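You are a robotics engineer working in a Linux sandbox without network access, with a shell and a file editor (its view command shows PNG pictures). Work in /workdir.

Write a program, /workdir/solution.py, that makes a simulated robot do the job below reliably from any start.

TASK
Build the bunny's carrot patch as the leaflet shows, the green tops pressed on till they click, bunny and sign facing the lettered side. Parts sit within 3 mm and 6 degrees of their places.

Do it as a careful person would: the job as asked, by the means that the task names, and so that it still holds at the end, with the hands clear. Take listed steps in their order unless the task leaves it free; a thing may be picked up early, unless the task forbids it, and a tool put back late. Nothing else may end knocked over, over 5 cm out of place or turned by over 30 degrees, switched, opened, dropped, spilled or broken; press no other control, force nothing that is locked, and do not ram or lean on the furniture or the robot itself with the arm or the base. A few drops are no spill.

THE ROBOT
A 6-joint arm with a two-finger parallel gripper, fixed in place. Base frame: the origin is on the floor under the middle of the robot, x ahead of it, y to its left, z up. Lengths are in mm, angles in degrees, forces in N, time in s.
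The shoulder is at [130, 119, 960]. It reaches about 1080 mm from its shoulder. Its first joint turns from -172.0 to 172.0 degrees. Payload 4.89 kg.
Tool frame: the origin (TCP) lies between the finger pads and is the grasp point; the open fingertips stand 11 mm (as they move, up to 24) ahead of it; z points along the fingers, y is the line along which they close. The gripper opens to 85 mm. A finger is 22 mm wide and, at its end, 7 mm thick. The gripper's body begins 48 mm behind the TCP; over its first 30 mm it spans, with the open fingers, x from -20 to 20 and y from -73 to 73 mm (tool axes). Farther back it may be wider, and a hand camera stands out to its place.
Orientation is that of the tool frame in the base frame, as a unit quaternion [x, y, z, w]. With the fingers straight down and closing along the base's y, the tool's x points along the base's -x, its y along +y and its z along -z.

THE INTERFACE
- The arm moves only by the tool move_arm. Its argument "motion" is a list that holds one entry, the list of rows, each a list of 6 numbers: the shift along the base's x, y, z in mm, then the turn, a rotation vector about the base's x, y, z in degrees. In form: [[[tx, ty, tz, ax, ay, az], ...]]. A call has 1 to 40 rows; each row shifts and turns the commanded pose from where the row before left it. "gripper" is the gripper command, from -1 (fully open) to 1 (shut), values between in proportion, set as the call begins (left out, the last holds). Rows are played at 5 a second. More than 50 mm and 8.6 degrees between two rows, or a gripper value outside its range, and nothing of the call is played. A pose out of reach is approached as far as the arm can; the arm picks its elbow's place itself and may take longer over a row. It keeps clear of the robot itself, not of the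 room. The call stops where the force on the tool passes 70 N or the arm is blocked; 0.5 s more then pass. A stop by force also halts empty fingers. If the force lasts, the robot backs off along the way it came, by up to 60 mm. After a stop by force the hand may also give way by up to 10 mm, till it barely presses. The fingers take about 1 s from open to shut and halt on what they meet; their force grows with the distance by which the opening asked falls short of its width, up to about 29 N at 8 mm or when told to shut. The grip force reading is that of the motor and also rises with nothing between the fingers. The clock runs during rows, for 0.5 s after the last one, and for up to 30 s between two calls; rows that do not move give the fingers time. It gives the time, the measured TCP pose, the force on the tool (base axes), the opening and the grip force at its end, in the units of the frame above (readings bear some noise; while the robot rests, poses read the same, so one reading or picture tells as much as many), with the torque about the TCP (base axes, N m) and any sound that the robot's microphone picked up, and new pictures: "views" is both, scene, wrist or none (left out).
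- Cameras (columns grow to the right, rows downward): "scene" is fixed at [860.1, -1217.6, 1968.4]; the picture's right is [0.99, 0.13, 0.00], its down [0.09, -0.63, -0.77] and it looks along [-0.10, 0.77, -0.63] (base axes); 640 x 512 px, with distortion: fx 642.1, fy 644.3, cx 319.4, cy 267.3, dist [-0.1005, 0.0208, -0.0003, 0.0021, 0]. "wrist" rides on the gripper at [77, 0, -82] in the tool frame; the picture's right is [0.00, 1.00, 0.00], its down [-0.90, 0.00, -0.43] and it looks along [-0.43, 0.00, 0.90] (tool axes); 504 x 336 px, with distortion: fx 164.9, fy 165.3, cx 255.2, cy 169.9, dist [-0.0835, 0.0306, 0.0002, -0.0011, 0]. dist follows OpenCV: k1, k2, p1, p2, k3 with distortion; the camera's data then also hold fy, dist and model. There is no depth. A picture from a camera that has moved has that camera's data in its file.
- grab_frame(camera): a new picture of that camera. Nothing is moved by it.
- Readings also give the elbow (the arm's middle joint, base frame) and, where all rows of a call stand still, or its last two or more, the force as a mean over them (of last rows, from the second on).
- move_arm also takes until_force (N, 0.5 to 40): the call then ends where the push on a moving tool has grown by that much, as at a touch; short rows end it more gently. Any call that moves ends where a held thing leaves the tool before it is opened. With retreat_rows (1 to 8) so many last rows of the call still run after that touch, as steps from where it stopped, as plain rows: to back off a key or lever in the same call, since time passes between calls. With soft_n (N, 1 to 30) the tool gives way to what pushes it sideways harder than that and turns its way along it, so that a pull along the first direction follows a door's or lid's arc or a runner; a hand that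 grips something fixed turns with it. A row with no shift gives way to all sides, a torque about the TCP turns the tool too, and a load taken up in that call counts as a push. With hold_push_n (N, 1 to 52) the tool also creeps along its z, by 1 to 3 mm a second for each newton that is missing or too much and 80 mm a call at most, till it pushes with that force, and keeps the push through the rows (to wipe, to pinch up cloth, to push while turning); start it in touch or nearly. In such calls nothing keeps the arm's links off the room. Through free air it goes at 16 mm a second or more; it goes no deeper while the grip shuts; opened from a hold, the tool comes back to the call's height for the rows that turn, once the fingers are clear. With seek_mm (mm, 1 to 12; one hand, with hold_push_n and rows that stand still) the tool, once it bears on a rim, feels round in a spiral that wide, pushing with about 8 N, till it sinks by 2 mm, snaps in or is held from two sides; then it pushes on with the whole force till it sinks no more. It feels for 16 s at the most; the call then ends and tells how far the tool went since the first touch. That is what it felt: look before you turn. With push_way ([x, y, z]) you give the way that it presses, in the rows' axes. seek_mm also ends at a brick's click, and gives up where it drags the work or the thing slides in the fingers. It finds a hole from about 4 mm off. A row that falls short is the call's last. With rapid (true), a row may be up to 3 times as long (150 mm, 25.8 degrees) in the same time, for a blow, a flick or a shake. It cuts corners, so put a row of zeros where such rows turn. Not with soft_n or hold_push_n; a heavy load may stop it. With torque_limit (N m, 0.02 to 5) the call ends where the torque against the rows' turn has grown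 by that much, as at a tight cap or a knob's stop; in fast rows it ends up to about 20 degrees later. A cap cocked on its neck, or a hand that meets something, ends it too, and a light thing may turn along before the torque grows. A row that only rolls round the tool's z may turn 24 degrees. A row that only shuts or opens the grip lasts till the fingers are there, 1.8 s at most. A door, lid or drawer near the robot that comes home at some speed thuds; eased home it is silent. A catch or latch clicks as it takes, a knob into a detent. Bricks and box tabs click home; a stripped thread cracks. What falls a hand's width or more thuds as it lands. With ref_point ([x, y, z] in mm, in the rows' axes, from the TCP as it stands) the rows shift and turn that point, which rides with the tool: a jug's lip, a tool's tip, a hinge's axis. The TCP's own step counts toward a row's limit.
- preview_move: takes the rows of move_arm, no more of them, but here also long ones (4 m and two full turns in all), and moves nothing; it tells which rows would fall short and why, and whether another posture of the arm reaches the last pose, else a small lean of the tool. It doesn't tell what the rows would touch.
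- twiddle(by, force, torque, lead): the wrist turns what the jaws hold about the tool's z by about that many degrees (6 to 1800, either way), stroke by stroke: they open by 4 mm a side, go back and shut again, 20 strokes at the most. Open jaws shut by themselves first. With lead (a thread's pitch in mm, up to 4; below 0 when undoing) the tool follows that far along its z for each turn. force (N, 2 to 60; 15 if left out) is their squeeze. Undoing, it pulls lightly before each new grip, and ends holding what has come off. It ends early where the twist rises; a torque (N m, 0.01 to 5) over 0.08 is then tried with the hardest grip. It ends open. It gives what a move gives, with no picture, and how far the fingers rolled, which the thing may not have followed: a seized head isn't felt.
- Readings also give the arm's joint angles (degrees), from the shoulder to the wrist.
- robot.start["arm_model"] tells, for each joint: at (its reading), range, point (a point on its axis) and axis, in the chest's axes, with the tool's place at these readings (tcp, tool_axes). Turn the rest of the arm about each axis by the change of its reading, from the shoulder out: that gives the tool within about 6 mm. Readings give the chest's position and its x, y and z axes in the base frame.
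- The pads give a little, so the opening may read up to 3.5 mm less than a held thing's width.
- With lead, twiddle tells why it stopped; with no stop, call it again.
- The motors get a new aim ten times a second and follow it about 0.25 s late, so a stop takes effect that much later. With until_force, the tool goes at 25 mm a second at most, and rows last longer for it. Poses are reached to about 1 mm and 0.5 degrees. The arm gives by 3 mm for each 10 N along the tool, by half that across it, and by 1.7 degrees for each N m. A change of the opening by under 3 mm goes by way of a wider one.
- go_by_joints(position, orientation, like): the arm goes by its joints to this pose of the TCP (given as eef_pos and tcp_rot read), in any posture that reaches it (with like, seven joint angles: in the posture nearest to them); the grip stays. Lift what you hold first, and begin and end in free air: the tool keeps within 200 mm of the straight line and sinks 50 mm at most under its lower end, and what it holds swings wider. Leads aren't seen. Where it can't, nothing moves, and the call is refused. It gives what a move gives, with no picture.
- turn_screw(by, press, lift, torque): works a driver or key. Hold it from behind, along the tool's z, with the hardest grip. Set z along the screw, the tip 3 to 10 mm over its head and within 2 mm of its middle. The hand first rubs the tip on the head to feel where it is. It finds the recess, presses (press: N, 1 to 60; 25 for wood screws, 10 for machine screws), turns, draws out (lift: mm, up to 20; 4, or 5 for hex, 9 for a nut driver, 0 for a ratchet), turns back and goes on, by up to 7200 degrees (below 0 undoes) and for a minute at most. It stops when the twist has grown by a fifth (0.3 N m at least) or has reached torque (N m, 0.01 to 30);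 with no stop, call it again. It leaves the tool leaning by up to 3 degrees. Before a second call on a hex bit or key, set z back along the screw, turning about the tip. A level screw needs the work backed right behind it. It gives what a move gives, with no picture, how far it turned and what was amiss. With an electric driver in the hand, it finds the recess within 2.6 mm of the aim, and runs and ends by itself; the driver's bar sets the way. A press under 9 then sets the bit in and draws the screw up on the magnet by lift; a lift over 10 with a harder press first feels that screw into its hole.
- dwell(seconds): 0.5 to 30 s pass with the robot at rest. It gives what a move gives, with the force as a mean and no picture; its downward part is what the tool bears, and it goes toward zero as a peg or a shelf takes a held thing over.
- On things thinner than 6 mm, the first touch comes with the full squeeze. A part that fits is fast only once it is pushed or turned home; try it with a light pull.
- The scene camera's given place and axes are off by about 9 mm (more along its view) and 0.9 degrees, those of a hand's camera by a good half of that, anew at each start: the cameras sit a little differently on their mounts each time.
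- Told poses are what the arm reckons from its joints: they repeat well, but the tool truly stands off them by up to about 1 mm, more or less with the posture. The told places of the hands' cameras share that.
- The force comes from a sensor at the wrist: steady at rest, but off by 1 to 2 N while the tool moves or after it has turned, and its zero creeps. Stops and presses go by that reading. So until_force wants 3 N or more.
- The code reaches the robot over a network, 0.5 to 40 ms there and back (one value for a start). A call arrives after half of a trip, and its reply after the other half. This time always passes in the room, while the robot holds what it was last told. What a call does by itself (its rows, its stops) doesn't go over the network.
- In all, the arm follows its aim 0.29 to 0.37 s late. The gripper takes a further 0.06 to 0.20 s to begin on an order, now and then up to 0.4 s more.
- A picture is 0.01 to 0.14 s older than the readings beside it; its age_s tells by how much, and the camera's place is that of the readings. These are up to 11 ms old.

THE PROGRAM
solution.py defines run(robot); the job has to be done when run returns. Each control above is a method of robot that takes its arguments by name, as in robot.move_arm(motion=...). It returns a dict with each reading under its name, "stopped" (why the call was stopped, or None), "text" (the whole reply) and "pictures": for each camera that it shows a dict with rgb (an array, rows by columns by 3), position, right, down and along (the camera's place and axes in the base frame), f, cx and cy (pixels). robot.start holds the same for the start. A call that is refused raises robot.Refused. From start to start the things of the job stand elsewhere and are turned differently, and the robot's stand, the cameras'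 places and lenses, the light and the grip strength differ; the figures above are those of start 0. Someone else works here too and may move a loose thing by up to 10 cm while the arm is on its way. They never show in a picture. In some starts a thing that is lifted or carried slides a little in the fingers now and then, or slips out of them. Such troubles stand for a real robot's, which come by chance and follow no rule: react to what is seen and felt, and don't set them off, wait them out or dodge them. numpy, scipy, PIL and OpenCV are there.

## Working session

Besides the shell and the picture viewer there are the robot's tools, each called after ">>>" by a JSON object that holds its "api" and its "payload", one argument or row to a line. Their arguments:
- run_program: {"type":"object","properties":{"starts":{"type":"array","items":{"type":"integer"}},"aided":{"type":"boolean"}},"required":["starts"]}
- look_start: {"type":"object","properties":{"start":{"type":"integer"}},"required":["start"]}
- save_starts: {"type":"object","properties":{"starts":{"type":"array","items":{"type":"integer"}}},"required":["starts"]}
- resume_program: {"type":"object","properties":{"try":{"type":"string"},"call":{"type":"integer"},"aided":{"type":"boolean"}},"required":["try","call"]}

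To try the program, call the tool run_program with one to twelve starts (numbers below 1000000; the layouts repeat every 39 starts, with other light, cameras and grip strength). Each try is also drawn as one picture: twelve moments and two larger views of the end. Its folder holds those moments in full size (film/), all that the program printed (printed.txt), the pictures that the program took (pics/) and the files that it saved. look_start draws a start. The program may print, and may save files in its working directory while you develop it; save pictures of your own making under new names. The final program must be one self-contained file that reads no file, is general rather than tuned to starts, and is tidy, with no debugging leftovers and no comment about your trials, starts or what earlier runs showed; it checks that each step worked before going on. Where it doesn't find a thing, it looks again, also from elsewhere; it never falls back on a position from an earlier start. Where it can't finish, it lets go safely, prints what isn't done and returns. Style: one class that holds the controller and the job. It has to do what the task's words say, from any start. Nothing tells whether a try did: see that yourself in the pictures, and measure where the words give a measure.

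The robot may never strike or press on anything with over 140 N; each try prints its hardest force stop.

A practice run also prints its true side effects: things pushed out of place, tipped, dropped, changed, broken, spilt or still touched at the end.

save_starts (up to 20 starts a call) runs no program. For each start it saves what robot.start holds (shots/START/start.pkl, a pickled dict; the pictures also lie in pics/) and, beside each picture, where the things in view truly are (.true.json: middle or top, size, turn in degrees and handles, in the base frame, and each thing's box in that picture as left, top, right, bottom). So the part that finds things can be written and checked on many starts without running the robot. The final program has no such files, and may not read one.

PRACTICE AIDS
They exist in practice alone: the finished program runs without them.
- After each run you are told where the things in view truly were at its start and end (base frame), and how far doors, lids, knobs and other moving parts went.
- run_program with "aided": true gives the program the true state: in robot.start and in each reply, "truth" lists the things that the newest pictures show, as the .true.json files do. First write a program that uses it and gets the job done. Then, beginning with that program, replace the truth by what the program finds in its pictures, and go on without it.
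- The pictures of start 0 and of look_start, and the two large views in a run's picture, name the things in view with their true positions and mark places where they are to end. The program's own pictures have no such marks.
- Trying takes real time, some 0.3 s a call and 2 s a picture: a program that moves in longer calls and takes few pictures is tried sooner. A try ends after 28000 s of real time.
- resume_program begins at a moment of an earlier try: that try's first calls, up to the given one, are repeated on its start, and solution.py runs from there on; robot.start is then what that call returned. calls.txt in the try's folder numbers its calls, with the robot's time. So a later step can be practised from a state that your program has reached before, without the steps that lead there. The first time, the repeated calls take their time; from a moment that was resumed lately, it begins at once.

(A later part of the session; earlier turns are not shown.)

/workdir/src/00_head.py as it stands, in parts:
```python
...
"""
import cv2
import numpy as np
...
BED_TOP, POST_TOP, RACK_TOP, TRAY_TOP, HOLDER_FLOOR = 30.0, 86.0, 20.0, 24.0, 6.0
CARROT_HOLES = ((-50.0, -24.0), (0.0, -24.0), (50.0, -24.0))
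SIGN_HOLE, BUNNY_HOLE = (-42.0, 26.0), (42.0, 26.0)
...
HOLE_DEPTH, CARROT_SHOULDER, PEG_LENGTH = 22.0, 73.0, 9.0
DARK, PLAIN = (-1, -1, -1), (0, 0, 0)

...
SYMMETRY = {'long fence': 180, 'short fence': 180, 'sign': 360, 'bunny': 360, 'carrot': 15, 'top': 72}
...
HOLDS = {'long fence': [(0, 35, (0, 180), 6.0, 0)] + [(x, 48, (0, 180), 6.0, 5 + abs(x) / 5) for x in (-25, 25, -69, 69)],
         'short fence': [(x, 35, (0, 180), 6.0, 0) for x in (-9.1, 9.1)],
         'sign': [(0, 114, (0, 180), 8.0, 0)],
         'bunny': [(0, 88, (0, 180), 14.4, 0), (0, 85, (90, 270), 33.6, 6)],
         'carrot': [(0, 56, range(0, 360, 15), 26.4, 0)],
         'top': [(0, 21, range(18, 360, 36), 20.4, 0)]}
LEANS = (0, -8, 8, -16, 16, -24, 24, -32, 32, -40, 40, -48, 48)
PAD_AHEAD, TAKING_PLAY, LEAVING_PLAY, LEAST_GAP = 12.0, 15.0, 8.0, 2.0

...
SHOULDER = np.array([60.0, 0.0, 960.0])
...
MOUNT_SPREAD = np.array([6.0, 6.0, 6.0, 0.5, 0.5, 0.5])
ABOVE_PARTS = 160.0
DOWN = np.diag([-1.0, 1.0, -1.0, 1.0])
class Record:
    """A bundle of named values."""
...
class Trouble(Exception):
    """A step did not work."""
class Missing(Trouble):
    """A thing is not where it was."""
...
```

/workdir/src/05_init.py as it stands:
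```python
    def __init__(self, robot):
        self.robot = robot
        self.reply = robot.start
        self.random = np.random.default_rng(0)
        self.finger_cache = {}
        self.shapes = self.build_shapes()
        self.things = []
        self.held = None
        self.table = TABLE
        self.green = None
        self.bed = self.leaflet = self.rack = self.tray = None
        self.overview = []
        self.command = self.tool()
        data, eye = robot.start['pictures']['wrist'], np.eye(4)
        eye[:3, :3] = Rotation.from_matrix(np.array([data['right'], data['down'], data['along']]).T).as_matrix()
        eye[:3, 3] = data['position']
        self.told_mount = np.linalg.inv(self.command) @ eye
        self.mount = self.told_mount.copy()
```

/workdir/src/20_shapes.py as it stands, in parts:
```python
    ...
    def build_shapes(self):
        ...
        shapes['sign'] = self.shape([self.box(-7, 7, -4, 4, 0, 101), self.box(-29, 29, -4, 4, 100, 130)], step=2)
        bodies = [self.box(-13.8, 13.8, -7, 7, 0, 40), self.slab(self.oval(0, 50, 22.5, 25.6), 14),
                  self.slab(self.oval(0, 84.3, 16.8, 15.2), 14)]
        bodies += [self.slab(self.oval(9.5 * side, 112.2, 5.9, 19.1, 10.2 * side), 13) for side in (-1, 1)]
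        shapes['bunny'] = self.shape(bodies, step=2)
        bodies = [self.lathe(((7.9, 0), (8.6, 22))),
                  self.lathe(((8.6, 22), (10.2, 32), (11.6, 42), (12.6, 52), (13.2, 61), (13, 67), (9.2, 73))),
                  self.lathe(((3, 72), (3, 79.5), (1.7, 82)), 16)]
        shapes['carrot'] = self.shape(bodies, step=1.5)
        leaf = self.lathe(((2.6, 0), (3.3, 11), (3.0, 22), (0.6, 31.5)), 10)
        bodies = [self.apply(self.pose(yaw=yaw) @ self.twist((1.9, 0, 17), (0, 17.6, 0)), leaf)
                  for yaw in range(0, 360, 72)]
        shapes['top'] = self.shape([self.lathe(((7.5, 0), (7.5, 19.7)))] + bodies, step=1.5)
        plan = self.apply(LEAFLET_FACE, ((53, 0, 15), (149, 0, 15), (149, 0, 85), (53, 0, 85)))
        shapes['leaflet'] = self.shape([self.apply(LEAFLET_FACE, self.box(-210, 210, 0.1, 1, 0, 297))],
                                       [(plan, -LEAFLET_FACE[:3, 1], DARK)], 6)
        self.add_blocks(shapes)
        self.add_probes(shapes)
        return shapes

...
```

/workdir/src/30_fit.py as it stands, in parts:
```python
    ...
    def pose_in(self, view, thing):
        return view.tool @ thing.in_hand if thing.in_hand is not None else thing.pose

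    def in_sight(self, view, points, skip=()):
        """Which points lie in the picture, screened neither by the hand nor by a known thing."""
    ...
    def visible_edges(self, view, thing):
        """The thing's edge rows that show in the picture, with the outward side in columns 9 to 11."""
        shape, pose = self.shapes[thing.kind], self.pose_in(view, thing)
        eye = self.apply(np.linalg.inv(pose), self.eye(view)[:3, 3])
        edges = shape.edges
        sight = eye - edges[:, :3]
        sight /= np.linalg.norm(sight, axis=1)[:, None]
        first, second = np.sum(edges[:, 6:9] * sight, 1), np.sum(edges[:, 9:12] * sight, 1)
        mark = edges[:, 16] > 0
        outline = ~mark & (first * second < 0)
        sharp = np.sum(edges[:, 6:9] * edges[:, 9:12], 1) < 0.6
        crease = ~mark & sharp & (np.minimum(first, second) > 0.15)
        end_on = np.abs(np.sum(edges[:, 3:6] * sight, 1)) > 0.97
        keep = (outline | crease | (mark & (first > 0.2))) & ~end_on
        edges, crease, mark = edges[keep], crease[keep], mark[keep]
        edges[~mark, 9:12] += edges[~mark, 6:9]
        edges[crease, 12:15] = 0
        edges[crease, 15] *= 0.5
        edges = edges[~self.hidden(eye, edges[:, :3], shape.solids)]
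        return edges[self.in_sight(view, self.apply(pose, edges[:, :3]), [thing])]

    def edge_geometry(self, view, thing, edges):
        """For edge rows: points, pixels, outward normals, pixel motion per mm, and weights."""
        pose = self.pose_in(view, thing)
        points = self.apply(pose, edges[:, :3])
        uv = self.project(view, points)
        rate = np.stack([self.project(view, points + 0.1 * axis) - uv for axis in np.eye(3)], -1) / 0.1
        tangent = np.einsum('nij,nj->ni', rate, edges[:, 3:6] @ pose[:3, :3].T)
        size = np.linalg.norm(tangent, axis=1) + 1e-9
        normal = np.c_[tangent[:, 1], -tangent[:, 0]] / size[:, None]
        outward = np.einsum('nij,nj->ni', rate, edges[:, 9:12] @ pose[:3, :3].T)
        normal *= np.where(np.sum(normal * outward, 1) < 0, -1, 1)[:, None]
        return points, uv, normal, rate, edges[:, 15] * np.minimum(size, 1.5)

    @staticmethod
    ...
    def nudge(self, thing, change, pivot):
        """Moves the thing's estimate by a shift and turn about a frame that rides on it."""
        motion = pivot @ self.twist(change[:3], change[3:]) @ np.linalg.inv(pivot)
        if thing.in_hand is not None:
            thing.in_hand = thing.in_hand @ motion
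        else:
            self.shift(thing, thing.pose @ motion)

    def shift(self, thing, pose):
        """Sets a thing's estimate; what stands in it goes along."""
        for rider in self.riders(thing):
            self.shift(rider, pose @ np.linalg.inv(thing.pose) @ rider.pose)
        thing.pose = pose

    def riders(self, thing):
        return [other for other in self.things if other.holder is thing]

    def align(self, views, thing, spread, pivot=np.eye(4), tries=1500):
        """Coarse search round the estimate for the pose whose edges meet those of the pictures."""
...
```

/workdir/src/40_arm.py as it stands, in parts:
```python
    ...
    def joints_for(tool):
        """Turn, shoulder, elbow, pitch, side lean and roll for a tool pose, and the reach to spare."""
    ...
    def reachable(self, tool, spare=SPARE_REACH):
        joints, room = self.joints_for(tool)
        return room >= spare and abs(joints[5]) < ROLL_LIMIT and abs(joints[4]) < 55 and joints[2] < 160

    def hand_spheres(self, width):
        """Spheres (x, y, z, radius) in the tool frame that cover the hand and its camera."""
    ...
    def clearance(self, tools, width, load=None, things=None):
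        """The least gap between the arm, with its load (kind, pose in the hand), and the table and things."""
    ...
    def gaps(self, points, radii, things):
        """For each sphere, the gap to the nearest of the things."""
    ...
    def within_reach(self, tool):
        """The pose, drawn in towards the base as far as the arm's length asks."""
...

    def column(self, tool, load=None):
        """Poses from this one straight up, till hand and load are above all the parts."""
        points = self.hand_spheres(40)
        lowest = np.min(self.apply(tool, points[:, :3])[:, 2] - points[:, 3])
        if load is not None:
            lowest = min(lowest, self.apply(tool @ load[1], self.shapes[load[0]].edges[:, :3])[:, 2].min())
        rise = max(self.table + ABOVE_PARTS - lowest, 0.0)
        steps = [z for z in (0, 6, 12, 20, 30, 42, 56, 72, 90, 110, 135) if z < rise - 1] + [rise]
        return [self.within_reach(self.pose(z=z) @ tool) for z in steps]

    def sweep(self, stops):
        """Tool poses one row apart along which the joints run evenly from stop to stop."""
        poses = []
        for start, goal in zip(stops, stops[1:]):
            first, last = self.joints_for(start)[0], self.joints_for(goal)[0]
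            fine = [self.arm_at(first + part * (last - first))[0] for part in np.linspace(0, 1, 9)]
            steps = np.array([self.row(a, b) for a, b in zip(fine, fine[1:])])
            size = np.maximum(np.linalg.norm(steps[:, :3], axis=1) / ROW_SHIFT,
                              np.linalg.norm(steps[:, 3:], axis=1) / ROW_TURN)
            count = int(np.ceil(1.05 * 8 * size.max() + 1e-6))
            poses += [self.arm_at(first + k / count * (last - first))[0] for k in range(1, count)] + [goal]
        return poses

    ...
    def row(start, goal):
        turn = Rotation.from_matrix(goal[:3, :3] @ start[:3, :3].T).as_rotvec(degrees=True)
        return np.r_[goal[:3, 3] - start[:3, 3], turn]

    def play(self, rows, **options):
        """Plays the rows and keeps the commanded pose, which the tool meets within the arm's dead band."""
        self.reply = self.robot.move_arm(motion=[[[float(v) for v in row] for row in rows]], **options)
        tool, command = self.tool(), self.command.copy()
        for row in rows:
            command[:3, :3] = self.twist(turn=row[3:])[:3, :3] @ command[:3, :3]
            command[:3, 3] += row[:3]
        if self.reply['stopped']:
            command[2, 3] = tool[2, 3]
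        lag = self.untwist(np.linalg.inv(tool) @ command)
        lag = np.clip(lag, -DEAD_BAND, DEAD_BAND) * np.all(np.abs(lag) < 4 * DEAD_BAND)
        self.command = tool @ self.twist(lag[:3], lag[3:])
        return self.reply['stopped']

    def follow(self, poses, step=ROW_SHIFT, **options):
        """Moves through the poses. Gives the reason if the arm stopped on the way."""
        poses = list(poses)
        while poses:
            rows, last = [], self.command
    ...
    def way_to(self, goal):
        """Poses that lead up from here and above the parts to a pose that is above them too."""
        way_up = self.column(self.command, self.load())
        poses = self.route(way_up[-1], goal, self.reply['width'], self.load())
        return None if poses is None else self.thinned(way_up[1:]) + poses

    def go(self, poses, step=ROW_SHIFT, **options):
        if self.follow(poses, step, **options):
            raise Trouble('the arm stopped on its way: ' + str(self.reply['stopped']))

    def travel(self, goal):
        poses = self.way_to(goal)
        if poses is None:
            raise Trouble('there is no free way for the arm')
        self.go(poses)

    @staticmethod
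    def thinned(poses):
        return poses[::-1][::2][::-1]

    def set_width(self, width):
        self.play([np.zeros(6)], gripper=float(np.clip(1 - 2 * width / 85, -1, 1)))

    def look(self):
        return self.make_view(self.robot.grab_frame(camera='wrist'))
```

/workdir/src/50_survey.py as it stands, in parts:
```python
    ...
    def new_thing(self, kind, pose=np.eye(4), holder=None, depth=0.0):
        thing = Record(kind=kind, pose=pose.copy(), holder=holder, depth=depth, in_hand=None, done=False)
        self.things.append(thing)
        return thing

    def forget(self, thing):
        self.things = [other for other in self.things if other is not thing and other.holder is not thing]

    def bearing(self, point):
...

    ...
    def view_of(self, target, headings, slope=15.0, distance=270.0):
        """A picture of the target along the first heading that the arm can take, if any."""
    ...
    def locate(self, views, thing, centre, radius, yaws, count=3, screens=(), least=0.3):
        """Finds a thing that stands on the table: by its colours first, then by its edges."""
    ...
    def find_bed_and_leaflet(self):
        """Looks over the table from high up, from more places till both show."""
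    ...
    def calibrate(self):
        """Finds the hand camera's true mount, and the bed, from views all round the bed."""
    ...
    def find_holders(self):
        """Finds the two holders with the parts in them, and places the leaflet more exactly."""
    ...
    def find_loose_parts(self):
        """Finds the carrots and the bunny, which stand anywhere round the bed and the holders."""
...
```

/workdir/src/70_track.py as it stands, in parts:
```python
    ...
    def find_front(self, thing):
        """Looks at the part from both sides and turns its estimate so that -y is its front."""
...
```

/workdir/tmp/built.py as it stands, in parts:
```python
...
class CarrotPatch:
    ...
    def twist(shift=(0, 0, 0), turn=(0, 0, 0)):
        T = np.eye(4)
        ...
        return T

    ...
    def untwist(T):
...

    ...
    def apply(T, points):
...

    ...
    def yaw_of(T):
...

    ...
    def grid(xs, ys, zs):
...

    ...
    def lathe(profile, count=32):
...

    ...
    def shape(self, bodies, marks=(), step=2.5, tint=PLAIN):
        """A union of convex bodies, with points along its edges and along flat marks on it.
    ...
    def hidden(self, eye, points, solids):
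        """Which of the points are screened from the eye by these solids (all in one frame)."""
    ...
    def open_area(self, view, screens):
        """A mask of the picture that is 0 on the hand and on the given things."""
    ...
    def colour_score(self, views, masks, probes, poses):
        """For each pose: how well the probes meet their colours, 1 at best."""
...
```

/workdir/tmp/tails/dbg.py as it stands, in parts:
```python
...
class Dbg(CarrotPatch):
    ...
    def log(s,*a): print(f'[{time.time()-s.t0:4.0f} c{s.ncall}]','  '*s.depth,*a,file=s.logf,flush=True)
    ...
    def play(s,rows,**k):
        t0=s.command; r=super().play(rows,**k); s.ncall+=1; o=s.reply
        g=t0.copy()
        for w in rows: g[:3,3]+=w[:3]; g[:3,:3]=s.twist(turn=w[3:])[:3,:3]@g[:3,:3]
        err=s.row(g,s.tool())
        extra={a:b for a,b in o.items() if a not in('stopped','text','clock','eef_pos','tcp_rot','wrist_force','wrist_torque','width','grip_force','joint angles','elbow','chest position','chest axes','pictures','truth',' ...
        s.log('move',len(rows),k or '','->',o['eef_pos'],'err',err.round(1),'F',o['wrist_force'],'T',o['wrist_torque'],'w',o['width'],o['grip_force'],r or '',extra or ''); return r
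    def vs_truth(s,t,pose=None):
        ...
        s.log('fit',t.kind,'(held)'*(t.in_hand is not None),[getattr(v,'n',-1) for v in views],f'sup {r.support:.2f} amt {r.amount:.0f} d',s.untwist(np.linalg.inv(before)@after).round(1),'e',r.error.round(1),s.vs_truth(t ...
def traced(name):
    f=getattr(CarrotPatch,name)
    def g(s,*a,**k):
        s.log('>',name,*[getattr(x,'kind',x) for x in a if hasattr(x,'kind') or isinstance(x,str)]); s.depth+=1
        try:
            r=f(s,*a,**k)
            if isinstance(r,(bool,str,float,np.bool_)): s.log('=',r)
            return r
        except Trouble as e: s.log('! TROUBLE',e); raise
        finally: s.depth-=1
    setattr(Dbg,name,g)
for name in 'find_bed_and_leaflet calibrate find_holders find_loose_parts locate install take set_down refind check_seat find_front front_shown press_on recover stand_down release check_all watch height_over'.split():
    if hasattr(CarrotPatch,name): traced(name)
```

View /workdir/tmp/a.png

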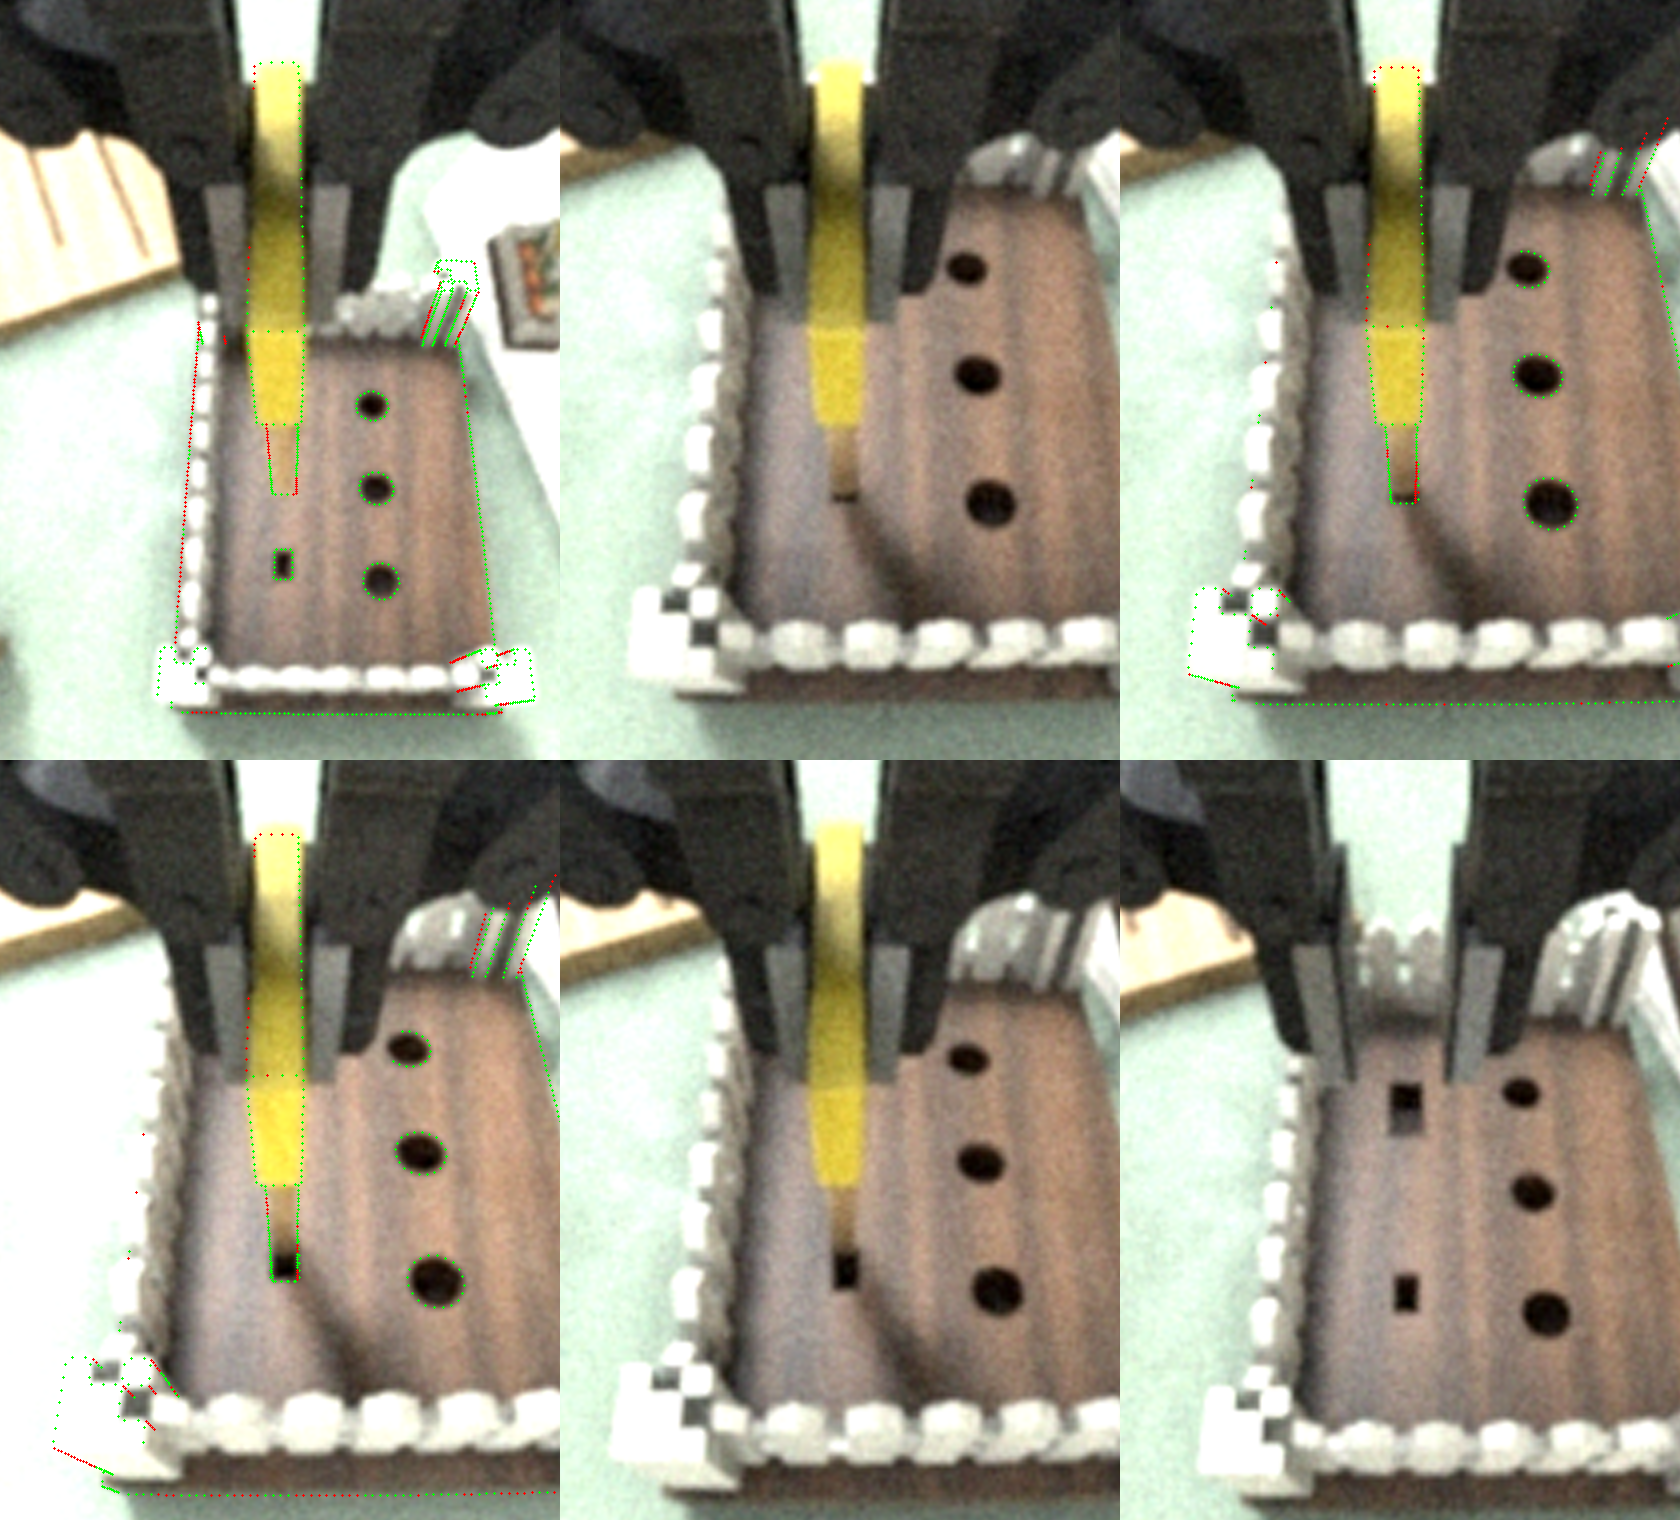

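```bash
cd /workdir
python3 - <<'EOF'
p='src/00_head.py'; s=open(p).read()
s=s.replace("DARK, PLAIN = (-1, -1, -1), (0, 0, 0)","LIGHT, DARK, PLAIN = (1, 1, 1), (-1, -1, -1), (0, 0, 0)")
open(p,'w').write(s)

p='src/20_shapes.py'; s=open(p).read()
s=s.replace("shapes['carrot'] = self.shape(bodies, step=1.5)","shapes['carrot'] = self.shape(bodies, step=1.5, tint=(1, 0, -1))")
s=s.replace("] + bodies, step=1.5)","] + bodies, step=1.5, tint=(-0.5, 1, -0.7))")
open(p,'w').write(s)

p='src/30_fit.py'; s=open(p).read()
s=s.replace("""        edges = edges[~self.hidden(eye, edges[:, :3], shape.solids)]
        return edges[self.in_sight(view, self.apply(pose, edges[:, :3]), [thing])]
""","""        edges = edges[~self.hidden(eye, edges[:, :3], shape.solids)]
        edges = edges[self.in_sight(view, self.apply(pose, edges[:, :3]), [thing])]
        return edges if thing.in_hand is None else self.against_bed(view, self.apply(pose, edges[:, :3]), edges)

    def against_bed(self, view, points, edges):
        \"\"\"Edges of a held part: those before a post are dropped, those before a hole are lighter than it.\"\"\"
        back = np.linalg.inv(self.bed.pose)
        eye, points = self.apply(back, self.eye(view)[:3, 3]), self.apply(back, points)
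        fall = np.maximum(eye[2] - points[:, 2:], 1e-3)
        on_bed, on_posts = (eye + (points - eye) * (eye[2] - z) / fall for z in (BED_TOP, POST_TOP))
        holes = np.array(CARROT_HOLES + (SIGN_HOLE, BUNNY_HOLE))
        at_hole = np.linalg.norm(on_bed[:, None, :2] - holes, axis=2).min(1) < 22
        edges[at_hole & (points[:, 2] < BED_TOP + 40) & ~edges[:, 12:15].any(1), 12:15] = LIGHT
        at_post = np.all(np.abs(np.abs(on_posts[:, :2]) - (100, 66)) < 14, 1)
        return edges[~(at_post & (points[:, 2] < POST_TOP + 40))]
""")
open(p,'w').write(s)

p='src/40_arm.py'; s=open(p).read()
old=s[s.index("    def column(self"):s.index("    def sweep(self")]
new='''    def column(self, tool, load=None):
        """Poses from this one up, till hand and load are above all the parts; an empty hand first draws back."""
        points = self.hand_spheres(40)
        lowest = np.min(self.apply(tool, points[:, :3])[:, 2] - points[:, 3])
        if load is not None:
            lowest = min(lowest, self.apply(tool @ load[1], self.shapes[load[0]].edges[:, :3])[:, 2].min())
        rise = max(self.table + ABOVE_PARTS - lowest, 0.0)
        poses = []
        for way in (0, 6, 12, 20, 30, DRAW_BACK, 56, 72, 90, 110, 135):
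            back = min(way, DRAW_BACK) if load is None else 0.0
            poses.append(self.pose(z=way - back) @ tool @ self.pose(z=-back))
            if poses[-1][2, 3] >= tool[2, 3] + rise:
                break
        poses[-1] = self.pose(z=tool[2, 3] + rise - poses[-1][2, 3]) @ poses[-1]
        return [self.within_reach(pose) for pose in poses]

'''
s=s.replace(old,new)
s=s.replace('''    def travel(self, goal):
        poses = self.way_to(goal)
        if poses is None:
            raise Trouble('there is no free way for the arm')
        self.go(poses)

    @staticmethod
    def thinned(poses):
        return poses[::-1][::2][::-1]

    def set_width(self, width):
        self.play([np.zeros(6)], gripper=float(np.clip(1 - 2 * width / 85, -1, 1)))
''','''    def travel(self, goal):
        poses = self.way_to(goal)
        if poses is None:
            raise Trouble('there is no free way for the arm')
        self.go(poses)

    def set_width(self, width):
        self.play([np.zeros(6)], gripper=float(np.clip(1 - 2 * width / 85, -1, 1)))
''')
s=s.replace("return None if poses is None else self.thinned(way_up[1:]) + poses","return None if poses is None else way_up[1:-1:2] + way_up[-1:] + poses")
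s=s.replace('''        if self.follow(poses, step, **options):
            raise Trouble('the arm stopped on its way: ' + str(self.reply['stopped']))
''','''        if self.follow(poses, step, **options):
            raise Trouble('the arm stopped on its way: ' + str(self.reply['stopped']))
        if np.linalg.norm(self.row(self.tool(), poses[-1])) > 6:
            raise Trouble('the arm fell short of its aim')
''')
s=s.replace('''        self.command = tool @ self.twist(lag[:3], lag[3:])
        return self.reply['stopped']
''','''        self.command = tool @ self.twist(lag[:3], lag[3:])
        if self.held is not None and self.reply['width'] < self.held.width - 4:
            thing, self.held = self.held, None
            thing.pose, thing.in_hand, thing.lost = tool @ thing.in_hand, None, True
            raise Missing(thing)
        return self.reply['stopped']
''')
open(p,'w').write(s)
p='src/00_head.py'; s=open(p).read()
s=s.replace("ABOVE_PARTS = 160.0","ABOVE_PARTS, DRAW_BACK = 160.0, 42.0")
open(p,'w').write(s)
p='src/50_survey.py'; s=open(p).read()
s=s.replace("thing = Record(kind=kind, pose=pose.copy(), holder=holder, depth=depth, in_hand=None, done=False)",
"thing = Record(kind=kind, pose=pose.copy(), holder=holder, depth=depth, in_hand=None, width=0.0,\n                       lost=False, front_known=SYMMETRY.get(kind) != 360, done=False)")
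open(p,'w').write(s)
EOF
cat > src/60_plan.py <<'EOF'

    # ------------------------------------------------------------------ choosing a grasp and a place

    def grasps(self, thing):
        """The ways to hold a part, the best first: tool pose in the part's frame, width and cost."""
        grasps = [Record(tool=self.pose(x, 0, z, yaw) @ self.twist(turn=(0, lean, 0)) @ DOWN @ self.pose(z=-PAD_AHEAD),
                         width=width, cost=cost + abs(lean) / 4, least_gap=LEAST_GAP)
                  for x, z, yaws, width, cost in HOLDS[thing.kind] for yaw in yaws for lean in LEANS]
        return sorted(grasps, key=lambda grasp: grasp.cost)

    def way_cost(self, thing, pose, in_hand, width, depth, least_gap=LEAST_GAP):
        """How awkward it is for the hand to come to the part at this pose, or to leave it, laden or empty."""
        tool, load = pose @ np.linalg.inv(in_hand), (thing.kind, in_hand)
        if tool[2, 2] > -0.25 or not self.reachable(tool) or not self.reachable(self.pose(z=depth + 12) @ tool):
            return np.inf
        others = self.others(thing)
        if self.clearance([tool], width, None, others) < least_gap:
            return np.inf
        laden, empty = self.column(tool, load), self.column(tool)
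        if not all(self.reachable(step) for step in laden + empty):
            return np.inf
        gap = self.clearance(laden + empty, width, None, others)
        drawn_in = [step for step in laden if not np.allclose(step[:2, 3], tool[:2, 3])]
        if drawn_in:
            gap = min(gap, self.clearance(drawn_in, width, load, others))
        if min(gap, self.clearance(empty, width, None, [Record(kind=thing.kind, pose=pose)])) < least_gap:
            return np.inf
        return max(0.0, 14 - gap) ** 2 / 6 + 0.3 * len(drawn_in) + max(0.0, abs(self.joints_for(tool)[0][5]) - 150) / 3

    @staticmethod
    def seat_pose(seat, place):
        return place if seat.holder is None else seat.holder.pose @ place

    def best_place(self, thing, in_hand, width, seat, known=None):
        """The easiest of the seat's places for the part so held, and its cost."""
        known, costs = {} if known is None else known, []
        for place in seat.places:
            pose = self.seat_pose(seat, place)
            key = tuple((pose @ np.linalg.inv(in_hand)).round(2).ravel())
            if key not in known:
                known[key] = self.way_cost(thing, pose, in_hand, width + LEAVING_PLAY, seat.depth)
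                known[key] += abs(self.joints_for(pose @ np.linalg.inv(in_hand))[0][5]) / 200
            costs.append(known[key])
        return seat.places[int(np.argmin(costs))], min(costs)

    def plan(self, thing, seat):
        """The best grasp with which the part can be both taken and set on the seat, and its cost."""
        best, best_cost, known = None, np.inf, {}
        for grasp in self.grasps(thing):
            if grasp.cost >= best_cost:
                break
            in_hand, width = np.linalg.inv(grasp.tool), grasp.width + TAKING_PLAY
            cost = grasp.cost + self.way_cost(thing, thing.pose, in_hand, width, thing.depth, grasp.least_gap)
            if cost < best_cost:
                cost += self.best_place(thing, in_hand, grasp.width, seat, known)[1]
            if cost < best_cost:
                best, best_cost = grasp, cost
        return best, best_cost

    def new_seat(self, holder, place, depth, turn, stances=(np.eye(4),)):
        """Where a part is to stand: its poses in the holder's frame, and how deep it goes in there."""
        places = [place @ self.pose(yaw=yaw) @ stance for yaw in range(0, 360, turn) for stance in stances]
        return Record(holder=holder, places=places, depth=depth)

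    def steps(self):
        """The leaflet's steps in their order: the kind of part, and its seat."""
        def in_bed(kind, x, y, yaw=0):
            rim, depth = (POST_TOP, POST_TOP - BED_TOP) if 'fence' in kind else (BED_TOP, HOLE_DEPTH)
            return kind, self.new_seat(self.bed, self.pose(x, y, rim - depth, yaw), depth, SYMMETRY[kind])

        yield in_bed('long fence', 0, 66)
        yield in_bed('short fence', -100, 0, 90)
        yield in_bed('short fence', 100, 0, 90)
        yield in_bed('sign', *SIGN_HOLE)
        yield in_bed('bunny', *BUNNY_HOLE)
        for hole in CARROT_HOLES:
            yield in_bed('carrot', *hole)
        for carrot in [thing for thing in self.riders(self.bed) if thing.kind == 'carrot']:
            turn = self.yaw_of(self.bed.pose) - self.yaw_of(carrot.pose)
            yield 'top', self.new_seat(carrot, self.pose(z=CARROT_SHOULDER, yaw=turn), PEG_LENGTH, SYMMETRY['top'])
        yield in_bed('long fence', 0, -66)

    def free_spots(self, thing, count):
        """Places on the bare table, well within reach, with the most room round them."""
        spots = self.grid(range(150, 900, 25), range(-850, 851, 25), (self.table,))
        radius = np.linalg.norm(spots[:, :2] - SHOULDER[:2], axis=1)
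        spots = spots[(radius > 380) & (radius < 820)]
        poses = np.array([self.pose(*spot) for spot in spots])
        probes = [('table', 1.0, self.lathe(((25, 0), (70, 0)), 8))]
        bare = self.colour_score(self.overview, [self.open_area(view, ()) for view in self.overview], probes, poses)
        room = self.gaps(spots + (0, 0, 10), 0, self.others(thing))
        way = np.linalg.norm(spots - self.bed.pose[:3, 3], axis=1) + np.linalg.norm(spots - thing.pose[:3, 3], axis=1)
        merit = np.where((bare > 0.6 * bare.max()) & (room > 45), np.minimum(room, 130) - 0.08 * way, -np.inf)
        chosen = []
        while len(chosen) < count and np.isfinite(merit.max()):
            chosen.append(poses[np.argmax(merit)])
            merit[np.linalg.norm(spots - chosen[-1][:3, 3], axis=1) < 120] = -np.inf
        return chosen

    def rests(self, thing):
        """Seats where a part can be set down to be taken in a better way, the most helpful first."""
        if thing.kind in ('carrot', 'top', 'bunny'):
            for spot in self.free_spots(thing, 4):
                yield self.new_seat(None, spot, 0.0, 30)
EOF
cat > src/70_track.py.new <<'EOF'

    # ------------------------------------------------------------------ keeping track of things

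    def base_of(self, thing):
        return thing if thing.holder is None else self.base_of(thing.holder)

    def confirm(self, views, thing, spread):
        """Fits the thing round its estimate; it is missing if the pictures don't bear that out."""
        before = thing.pose
        fit = self.fit(views, thing, spread)
        if fit.amount < 20 or fit.support < 0.4:
            self.shift(thing, before)
            if fit.amount >= 20:
                raise Missing(thing)

    def track(self, views, thing):
        """Brings the estimates of a thing, and of what it stands in, up to date."""
        base = self.base_of(thing)
        self.confirm(views, base, (3, 3, 0.4, 0, 0, {'carrot': 0, 'top': 5, 'bunny': 5}.get(base.kind, 1)))
        if thing is not base:
            turn = 0 if thing.kind == 'carrot' else 1
            self.confirm(views, thing, (0.7, 0.7, 0.2, 2.5 if thing.kind == 'sign' else 0.3, 0.1, turn))

    def watch(self, view):
        """Checks that the things round the hand still stand where they did."""
        for thing in self.others(self.leaflet, *self.excused):
            if thing.holder is None and np.linalg.norm(thing.pose[:2, 3] - view.tool[:2, 3]) < 280:
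                before = thing.pose
                fit = self.refine([view], thing, (2, 2, 0.5, 0, 0, 1), reaches=(3, 1.5))
                self.shift(thing, before)
                if fit.amount > 40 and fit.support < 0.3:
                    raise Missing(thing)

    def track_held(self, view):
        """Follows the held part if it has slid or turned in the fingers, and tells whether it has."""
        thing, before = self.held, self.held.in_hand
        pads = np.linalg.inv(before) @ self.pose(z=PAD_AHEAD)
        pads[:3, :3] = self.pose_in(view, thing)[:3, :3].T @ self.upright(view.tool)
        self.align([view], thing, (1, 0.5, 9, 0, 4, 0), pads)
        self.refine([view], thing, (0.7, 0.4, 4, 0.4, 2, 0.3), pads)
        change = self.untwist(np.linalg.inv(pads) @ np.linalg.inv(before) @ thing.in_hand @ pads)
        moved = abs(change[2]) > 1.5 or abs(change[4]) > 1.5 or np.hypot(*change[:2]) > 1.2
        if not moved:
            thing.in_hand = before
            self.nudge(thing, 0.4 * change, pads)
        return moved

    @staticmethod
    def upright(tool):
        """Axes with y along the line on which the fingers close and z as near upright as may be."""
        x = np.cross(tool[:3, 1], (0, 0, 1))
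        x /= np.linalg.norm(x)
        return np.c_[x, tool[:3, 1], np.cross(x, tool[:3, 1])]

EOF
sed -n '/    def front_shown/,$p' src/70_track.py >> src/70_track.py.new; mv src/70_track.py.new src/70_track.py
cat >> src/70_track.py <<'EOF'
        thing.front_known = True

    def views_round(self, point, count=3):
        """Pictures of a place from several sides."""
        views = []
        for turn, slope in ((-100, 25), (0, 30), (100, 25), (-150, 10), (50, 45), (-50, 45))[:count]:
            views.append(self.view_of(point, self.bearing(point) + turn * np.array([1, 0.7, 0.4]), slope, 290))
        return [view for view in views if view is not None]

    def find_again(self, thing):
        """Looks for a thing that was moved, or that fell."""
        before = thing.pose
        centre = np.r_[before[:2, 3], self.table + 30]
        views = self.views_round(centre)
        if thing.holder is None and not thing.lost:
            yaws = (0,) if thing.kind == 'carrot' else self.yaw_of(before) + np.arange(-84, 85, 12)
            screens = [other for other in self.others(thing) if self.base_of(other) is not thing]
            if self.locate(views, thing, centre, 130, yaws, 4, screens):
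                if np.linalg.norm(thing.pose[:3, 3] - before[:3, 3]) < 4:
                    self.excused.append(thing)
                else:
                    thing.front_known = SYMMETRY.get(thing.kind) != 360
                return
        self.search(thing, views)

    def search(self, thing, views):
        self.views_round(np.r_[thing.pose[:2, 3], self.table + 30], 5)
        self.forget(thing)
        raise Trouble(f'the {thing.kind} is not to be found')
EOF
sed -i 's/        self.overview = \[\]/        self.overview, self.excused = [], []/' src/05_init.py
cat > src/80_job.py <<'EOF'

    # ------------------------------------------------------------------ taking and setting parts

    def way_down(self, goal):
        """The poses of the goal's column that lie below the tool, downwards."""
        poses = self.column(goal, self.load())
        return [step for step in poses[:0:-1][1::2] if step[2, 3] < self.command[2, 3] - 5] + poses[:1]

    def take(self, thing, grasp):
        """Grips the part."""
        self.travel(self.column(thing.pose @ grasp.tool)[-1])
        self.set_width(grasp.width + TAKING_PLAY)
        view = self.look()
        self.track([view], thing)
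        self.watch(view)
        self.go([step for step in self.column(thing.pose @ grasp.tool)[:4:-1][1::2]] +
                [thing.pose @ grasp.tool @ self.pose(z=-DRAW_BACK)])
        self.track([self.look()], thing)
        goal = thing.pose @ grasp.tool
        self.go([goal @ self.pose(z=-DRAW_BACK), goal], 5, until_force=6)
        self.set_width(0)
        if abs(self.reply['width'] - grasp.width) > 3:
            self.set_width(grasp.width + TAKING_PLAY)
            raise Missing(thing)
        miss = self.untwist(np.linalg.inv(self.tool()) @ goal)
        thing.in_hand = self.twist(miss[:3] * (1, 0, 1), miss[3:] * (0, 1, 0)) @ np.linalg.inv(grasp.tool)
        self.held, thing.holder, thing.width = thing, None, self.reply['width']

    def aim(self, seat, place, rise=0.0):
        """The tool pose that has the held part so far above its place."""
        return self.pose(z=rise) @ self.seat_pose(seat, place) @ np.linalg.inv(self.held.in_hand)

    def sight(self, seat):
        """Looks at the seat and at the held part; tells whether that has moved in the fingers."""
        view = self.look()
        if seat.holder is not None:
            self.track([view], seat.holder)
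        return view, self.track_held(view)

    def lower(self, seat, place, offset):
        """Lowers the held part till it touches. Gives the height that is then left above its place."""
        def down(*stages, force=4):
            poses, last = [], self.command[2, 3] - self.aim(seat, place)[2, 3]
            for rise, step in stages:
                if rise < last:
                    heights = np.linspace(last, rise, int(np.ceil((last - rise) / step)) + 1)[1:]
                    poses += [self.pose(*offset) @ self.aim(seat, place, height) for height in heights]
                    last = rise
            return self.follow(poses, until_force=force)

        entering, rest = (seat.depth - 7, 1.8), ((5, 4), (-12, 1.8))
        if seat.depth < 30:
            down(entering, *rest)
        elif not down(entering) and not self.sight(seat)[1]:
            down(*rest)
        return self.tool()[2, 3] - self.aim(seat, place)[2, 3]

    def set_down(self, seat):
        """Carries the held part to the seat, lowers it till it stands there, and lets go."""
        thing = self.held
        place = self.best_place(thing, thing.in_hand, thing.width, seat)[0]
        self.travel(self.column(self.aim(seat, place), self.load())[-1])
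        self.watch(self.sight(seat)[0])
        self.go(self.way_down(self.aim(seat, place, seat.depth + 18)))
        for offset in OFFSETS:
            self.sight(seat)
            self.go([self.pose(*offset) @ self.aim(seat, place, seat.depth + 5)])
            height = self.lower(seat, place, offset)
            if thing.kind == 'top' and seat.holder is not None and height < seat.depth - 2:
                self.press_on()
                break
            if height < 2.5:
                break
            self.go([self.pose(z=seat.depth + 18 - height) @ self.command], 10)
        else:
            raise Trouble(f'the {thing.kind} does not go into its place')
        self.release(seat, place)

    def press_on(self):
        self.follow([self.pose(z=-20) @ self.command], 1, until_force=30)

    def release(self, seat, place):
        thing = self.held
        thing.pose, thing.holder, thing.depth = self.seat_pose(seat, place), seat.holder, seat.depth
        self.held = thing.in_hand = None
        self.set_width(thing.width + LEAVING_PLAY)
        self.go([self.command @ self.pose(z=-DRAW_BACK)], 10)

    def sits(self, thing, seat):
        """Whether the part is seen to stand in its place."""
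        view = self.look()
        self.track([view], seat.holder)
        place = thing.pose
        fit = self.fit([view], thing, (0.6, 0.6, 5, 2.5, 1, 0 if thing.kind == 'carrot' else 1))
        middle = (0, 0, self.shapes[thing.kind].high[2] / 2)
        miss = np.linalg.norm(self.apply(thing.pose, middle) - self.apply(place, middle))
        if fit.support < 0.4:
            thing.pose = place
            raise Missing(thing)
        if miss < 2.2:
            thing.pose = place
        return miss < 2.2

    # ------------------------------------------------------------------ the job

    def advance(self, thing, seat):
        """Brings the part to its seat, or else to a rest on the way. Tells whether it now sits there."""
        if self.held is None and not thing.front_known:
            self.find_front(thing)
        for target in itertools.chain([seat], self.rests(thing)):
            if self.held is None:
                grasp, cost = self.plan(thing, target)
            else:
                grasp, cost = None, self.best_place(thing, thing.in_hand, thing.width, target)[1]
            if cost < 50:
                if grasp is not None:
                    self.take(thing, grasp)
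                self.set_down(target)
                return target is seat and self.sits(thing, seat)
        raise Trouble(f'there is no way to bring the {thing.kind} to its place')

    def install(self, kind, seat):
        """Does one step of the leaflet, with the part that is easiest to bring there."""
        parts = [thing for thing in self.things if thing.kind == kind and not thing.done]
        thing = min(parts, key=lambda part: self.plan(part, seat)[1] if len(parts) > 1 else 0)
        self.excused, missing = [], None
        for _ in range(4):
            try:
                if missing is not None:
                    self.find_again(missing)
                    missing = None
                if self.advance(thing, seat):
                    thing.done = True
                    return
            except Missing as trouble:
                missing = trouble.thing
        raise Trouble(f'the {kind} could not be set in its place')

    def build(self):
        self.find_bed_and_leaflet()
        self.calibrate()
        self.find_holders()
        self.find_loose_parts()
        for kind, seat in self.steps():
            self.install(kind, seat)
EOF
sed -i 's/^import cv2$/import itertools\n\nimport cv2/' src/00_head.py
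sed -i 's/^PAD_AHEAD, TAKING_PLAY/OFFSETS = ((0, 0), (0, 0), (1, 0), (-1, 0), (0, 1), (0, -1))\nPAD_AHEAD, TAKING_PLAY/' src/00_head.py
python3 - <<'EOF'
p='/workdir/tmp/tails/dbg.py'; s=open(p).read()
s=s.replace("take set_down refind check_seat find_front front_shown press_on recover stand_down release check_all watch height_over","take set_down find_again search sits find_front front_shown press_on lower release check_all")
s=s.replace("def traced(name):",'''    def track_held(s,view):
        t=s.held; b=t.in_hand.copy(); tr=s.vs_truth(t,view.tool@b); r=super().track_held(view)
        s.log('held',t.kind,view.n,'MOVED'*int(r),'d',s.untwist(np.linalg.inv(b)@t.in_hand).round(1),'before',tr,'after',s.vs_truth(t,view.tool@t.in_hand)); return r
    def refine(s,views,t,spread,*a,**k):
        r=super().refine(views,t,spread,*a,**k)
        if k.get('reaches')==(3,1.5): s.log('watch',t.kind,f'{r.support:.2f} {r.amount:.0f}')
        return r
    def plan(s,t,seat):
        g,c=super().plan(t,seat); s.log('plan',t.kind,t.pose[:2,3].round(),'->',getattr(seat.holder,'kind','table'),f'{c:.0f}','' if g is None else (g.width,g.tool[:3,3].round(),round(np.degrees(np.arcsin(g.tool[2,0]))))); return g,c
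def traced(name):''')
s=s.replace("""        t0=s.command; r=super().play(rows,**k); s.ncall+=1; o=s.reply
""","""        t0=s.command; s.ncall+=1
        try: r=super().play(rows,**k)
        except Missing as e: s.log('DROP',e.thing.kind,s.reply['eef_pos'],s.reply['stopped'],len(rows),k,'t',s.reply['clock']); raise
        o=s.reply
""")
s=s.replace("s.log('move',len(rows),k or '',","s.log('move',f\"t{o['clock']:.0f}\",len(rows),k or '',")
s=s.replace("except Trouble as e: s.log('! TROUBLE',e); raise","except Trouble as e:\n            if not hasattr(e,'told'): e.told=1; s.log('! TROUBLE',e)\n            raise")
open(p,'w').write(s)
EOF
cat > tmp/tails/stats.py <<'EOF'
def run(robot):
    j=Dbg(robot); res=''
    try:
        j.find_bed_and_leaflet(); j.calibrate(); j.find_holders(); j.find_loose_parts()
        for kind,seat in j.steps():
            try: j.install(kind,seat); res+='+'
            except Trouble as e:
                res+='-'
                if j.held is not None: break
                for t in j.things:
                    if t.kind==kind and t.holder is seat.holder: t.done=True
    except Exception: j.log(traceback.format_exc()); print('EXC',traceback.format_exc()[-120:])
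    print(res); j.look()
EOF
tmp/mk.sh stats
```

```text
1525 solution.py
```

>>> {"api": "run_program", "payload": {
  "starts": [19,8],
  "aided": true
}}

```text
start 19: the program ran to its end; ended at 327 s after 174 calls; force stops 0; side effects: patch carrot is still touched; picture: runs/012_start19/film.png
truly, at the start (base frame, mm): garden bed middle [511.0, -340.0, 783.0], turned 75.0 degrees; short picket fence middle [327.0, -70.0, 772.0], turned -81.0 degrees; short picket fence middle [376.0, -63.0, 772.0], turned -81.0 degrees; long picket fence middle [425.0, -55.0, 772.0], turned -81.0 degrees; long picket fence middle [475.0, -48.0, 772.0], turned -81.0 degrees; wooden carrot middle [384.0, -770.0, 781.0], turned -7.0 degrees; wooden carrot middle [596.0, -585.0, 781.0], turned 164.0 degrees; wooden carrot middle [499.0, -762.0, 781.0], turned -135.0 degrees; wooden bunny middle [308.0, -368.0, 805.0], turned 150.0 degrees; carrot sign middle [477.0, -560.0, 811.0], turned -86.0 degrees; carrot top middle [336.0, -554.0, 787.0], turned -86.0 degrees; carrot top middle [341.0, -616.0, 787.0], turned -86.0 degrees; carrot top middle [345.0, -678.0, 787.0], turned -86.0 degrees; leaflet middle [733.0, -354.0, 873.0], turned -91.0 degrees; fence holder middle [401.0, -59.0, 750.0], turned -81.0 degrees; parts holder middle [410.0, -610.0, 756.0], turned -86.0 degrees
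truly, at the end (base frame, mm): garden bed middle [511.0, -340.0, 783.0], turned 75.0 degrees; short picket fence middle [484.0, -436.0, 796.0], turned 165.0 degrees; short picket fence middle [537.0, -243.0, 796.0], turned 165.0 degrees; long picket fence middle [447.0, -54.0, 763.0], turned -81.0 degrees; long picket fence middle [477.0, -48.0, 772.0], turned -81.0 degrees; wooden carrot middle [530.0, -347.0, 833.0], turned 22.0 degrees; wooden carrot middle [522.0, -395.0, 789.0], turned -9.0 degrees; wooden carrot middle [499.0, -762.0, 781.0], turned -135.0 degrees; wooden bunny middle [497.0, -292.0, 813.0], turned 75.0 degrees; carrot sign middle [475.0, -374.0, 813.0], turned 75.0 degrees; carrot top middle [336.0, -554.0, 787.0], turned -86.0 degrees; carrot top middle [341.0, -616.0, 787.0], turned -86.0 degrees; carrot top middle [345.0, -678.0, 787.0], turned -86.0 degrees; leaflet middle [733.0, -354.0, 873.0], turned -91.0 degrees; parts holder middle [410.0, -610.0, 756.0], turned -86.0 degrees; fence holder middle [401.0, -59.0, 750.0], turned -81.0 degrees
-+++++-

start 8: the program ran to its end; ended at 107 s after 68 calls; force stops 0; side effects: patch fence is still touched; picture: runs/012_start8/film.png
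truly, at the start (base frame, mm): garden bed middle [647.0, -322.0, 783.0], turned -107.0 degrees; short picket fence middle [508.0, -3.0, 772.0], turned -113.0 degrees; short picket fence middle [554.0, -23.0, 772.0], turned -113.0 degrees; long picket fence middle [600.0, -43.0, 772.0], turned -113.0 degrees; long picket fence middle [645.0, -62.0, 772.0], turned -113.0 degrees; wooden carrot middle [465.0, -354.0, 781.0], turned 126.0 degrees; wooden carrot middle [456.0, -712.0, 781.0], turned 93.0 degrees; wooden carrot middle [529.0, -529.0, 781.0], turned 179.0 degrees; wooden bunny middle [703.0, -485.0, 805.0], turned 157.0 degrees; carrot sign middle [699.0, -585.0, 811.0], turned -88.0 degrees; carrot top middle [559.0, -573.0, 787.0], turned -88.0 degrees; carrot top middle [561.0, -635.0, 787.0], turned -88.0 degrees; carrot top middle [563.0, -697.0, 787.0], turned -88.0 degrees; fence holder middle [577.0, -33.0, 750.0], turned -113.0 degrees; leaflet middle [874.0, -330.0, 873.0], turned -90.0 degrees; parts holder middle [631.0, -632.0, 756.0], turned -88.0 degrees
truly, at the end (base frame, mm): garden bed middle [647.0, -322.0, 783.0], turned -108.0 degrees; short picket fence middle [508.0, -3.0, 772.0], turned -113.0 degrees; short picket fence middle [554.0, -23.0, 772.0], turned -113.0 degrees; long picket fence middle [710.0, -344.0, 875.0], turned -107.0 degrees; long picket fence middle [645.0, -62.0, 772.0], turned -113.0 degrees; wooden carrot middle [465.0, -354.0, 781.0], turned 126.0 degrees; wooden carrot middle [456.0, -712.0, 781.0], turned 93.0 degrees; wooden carrot middle [529.0, -529.0, 781.0], turned 179.0 degrees; wooden bunny middle [703.0, -485.0, 805.0], turned 157.0 degrees; carrot sign middle [699.0, -585.0, 811.0], turned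 -88.0 degrees; carrot top middle [559.0, -573.0, 787.0], turned -88.0 degrees; carrot top middle [561.0, -635.0, 787.0], turned -88.0 degrees; carrot top middle [563.0, -697.0, 787.0], turned -88.0 degrees; leaflet middle [874.0, -330.0, 873.0], turned -90.0 degrees; parts holder middle [631.0, -632.0, 756.0], turned -88.0 degrees; fence holder middle [577.0, -33.0, 750.0], turned -113.0 degrees
-
```

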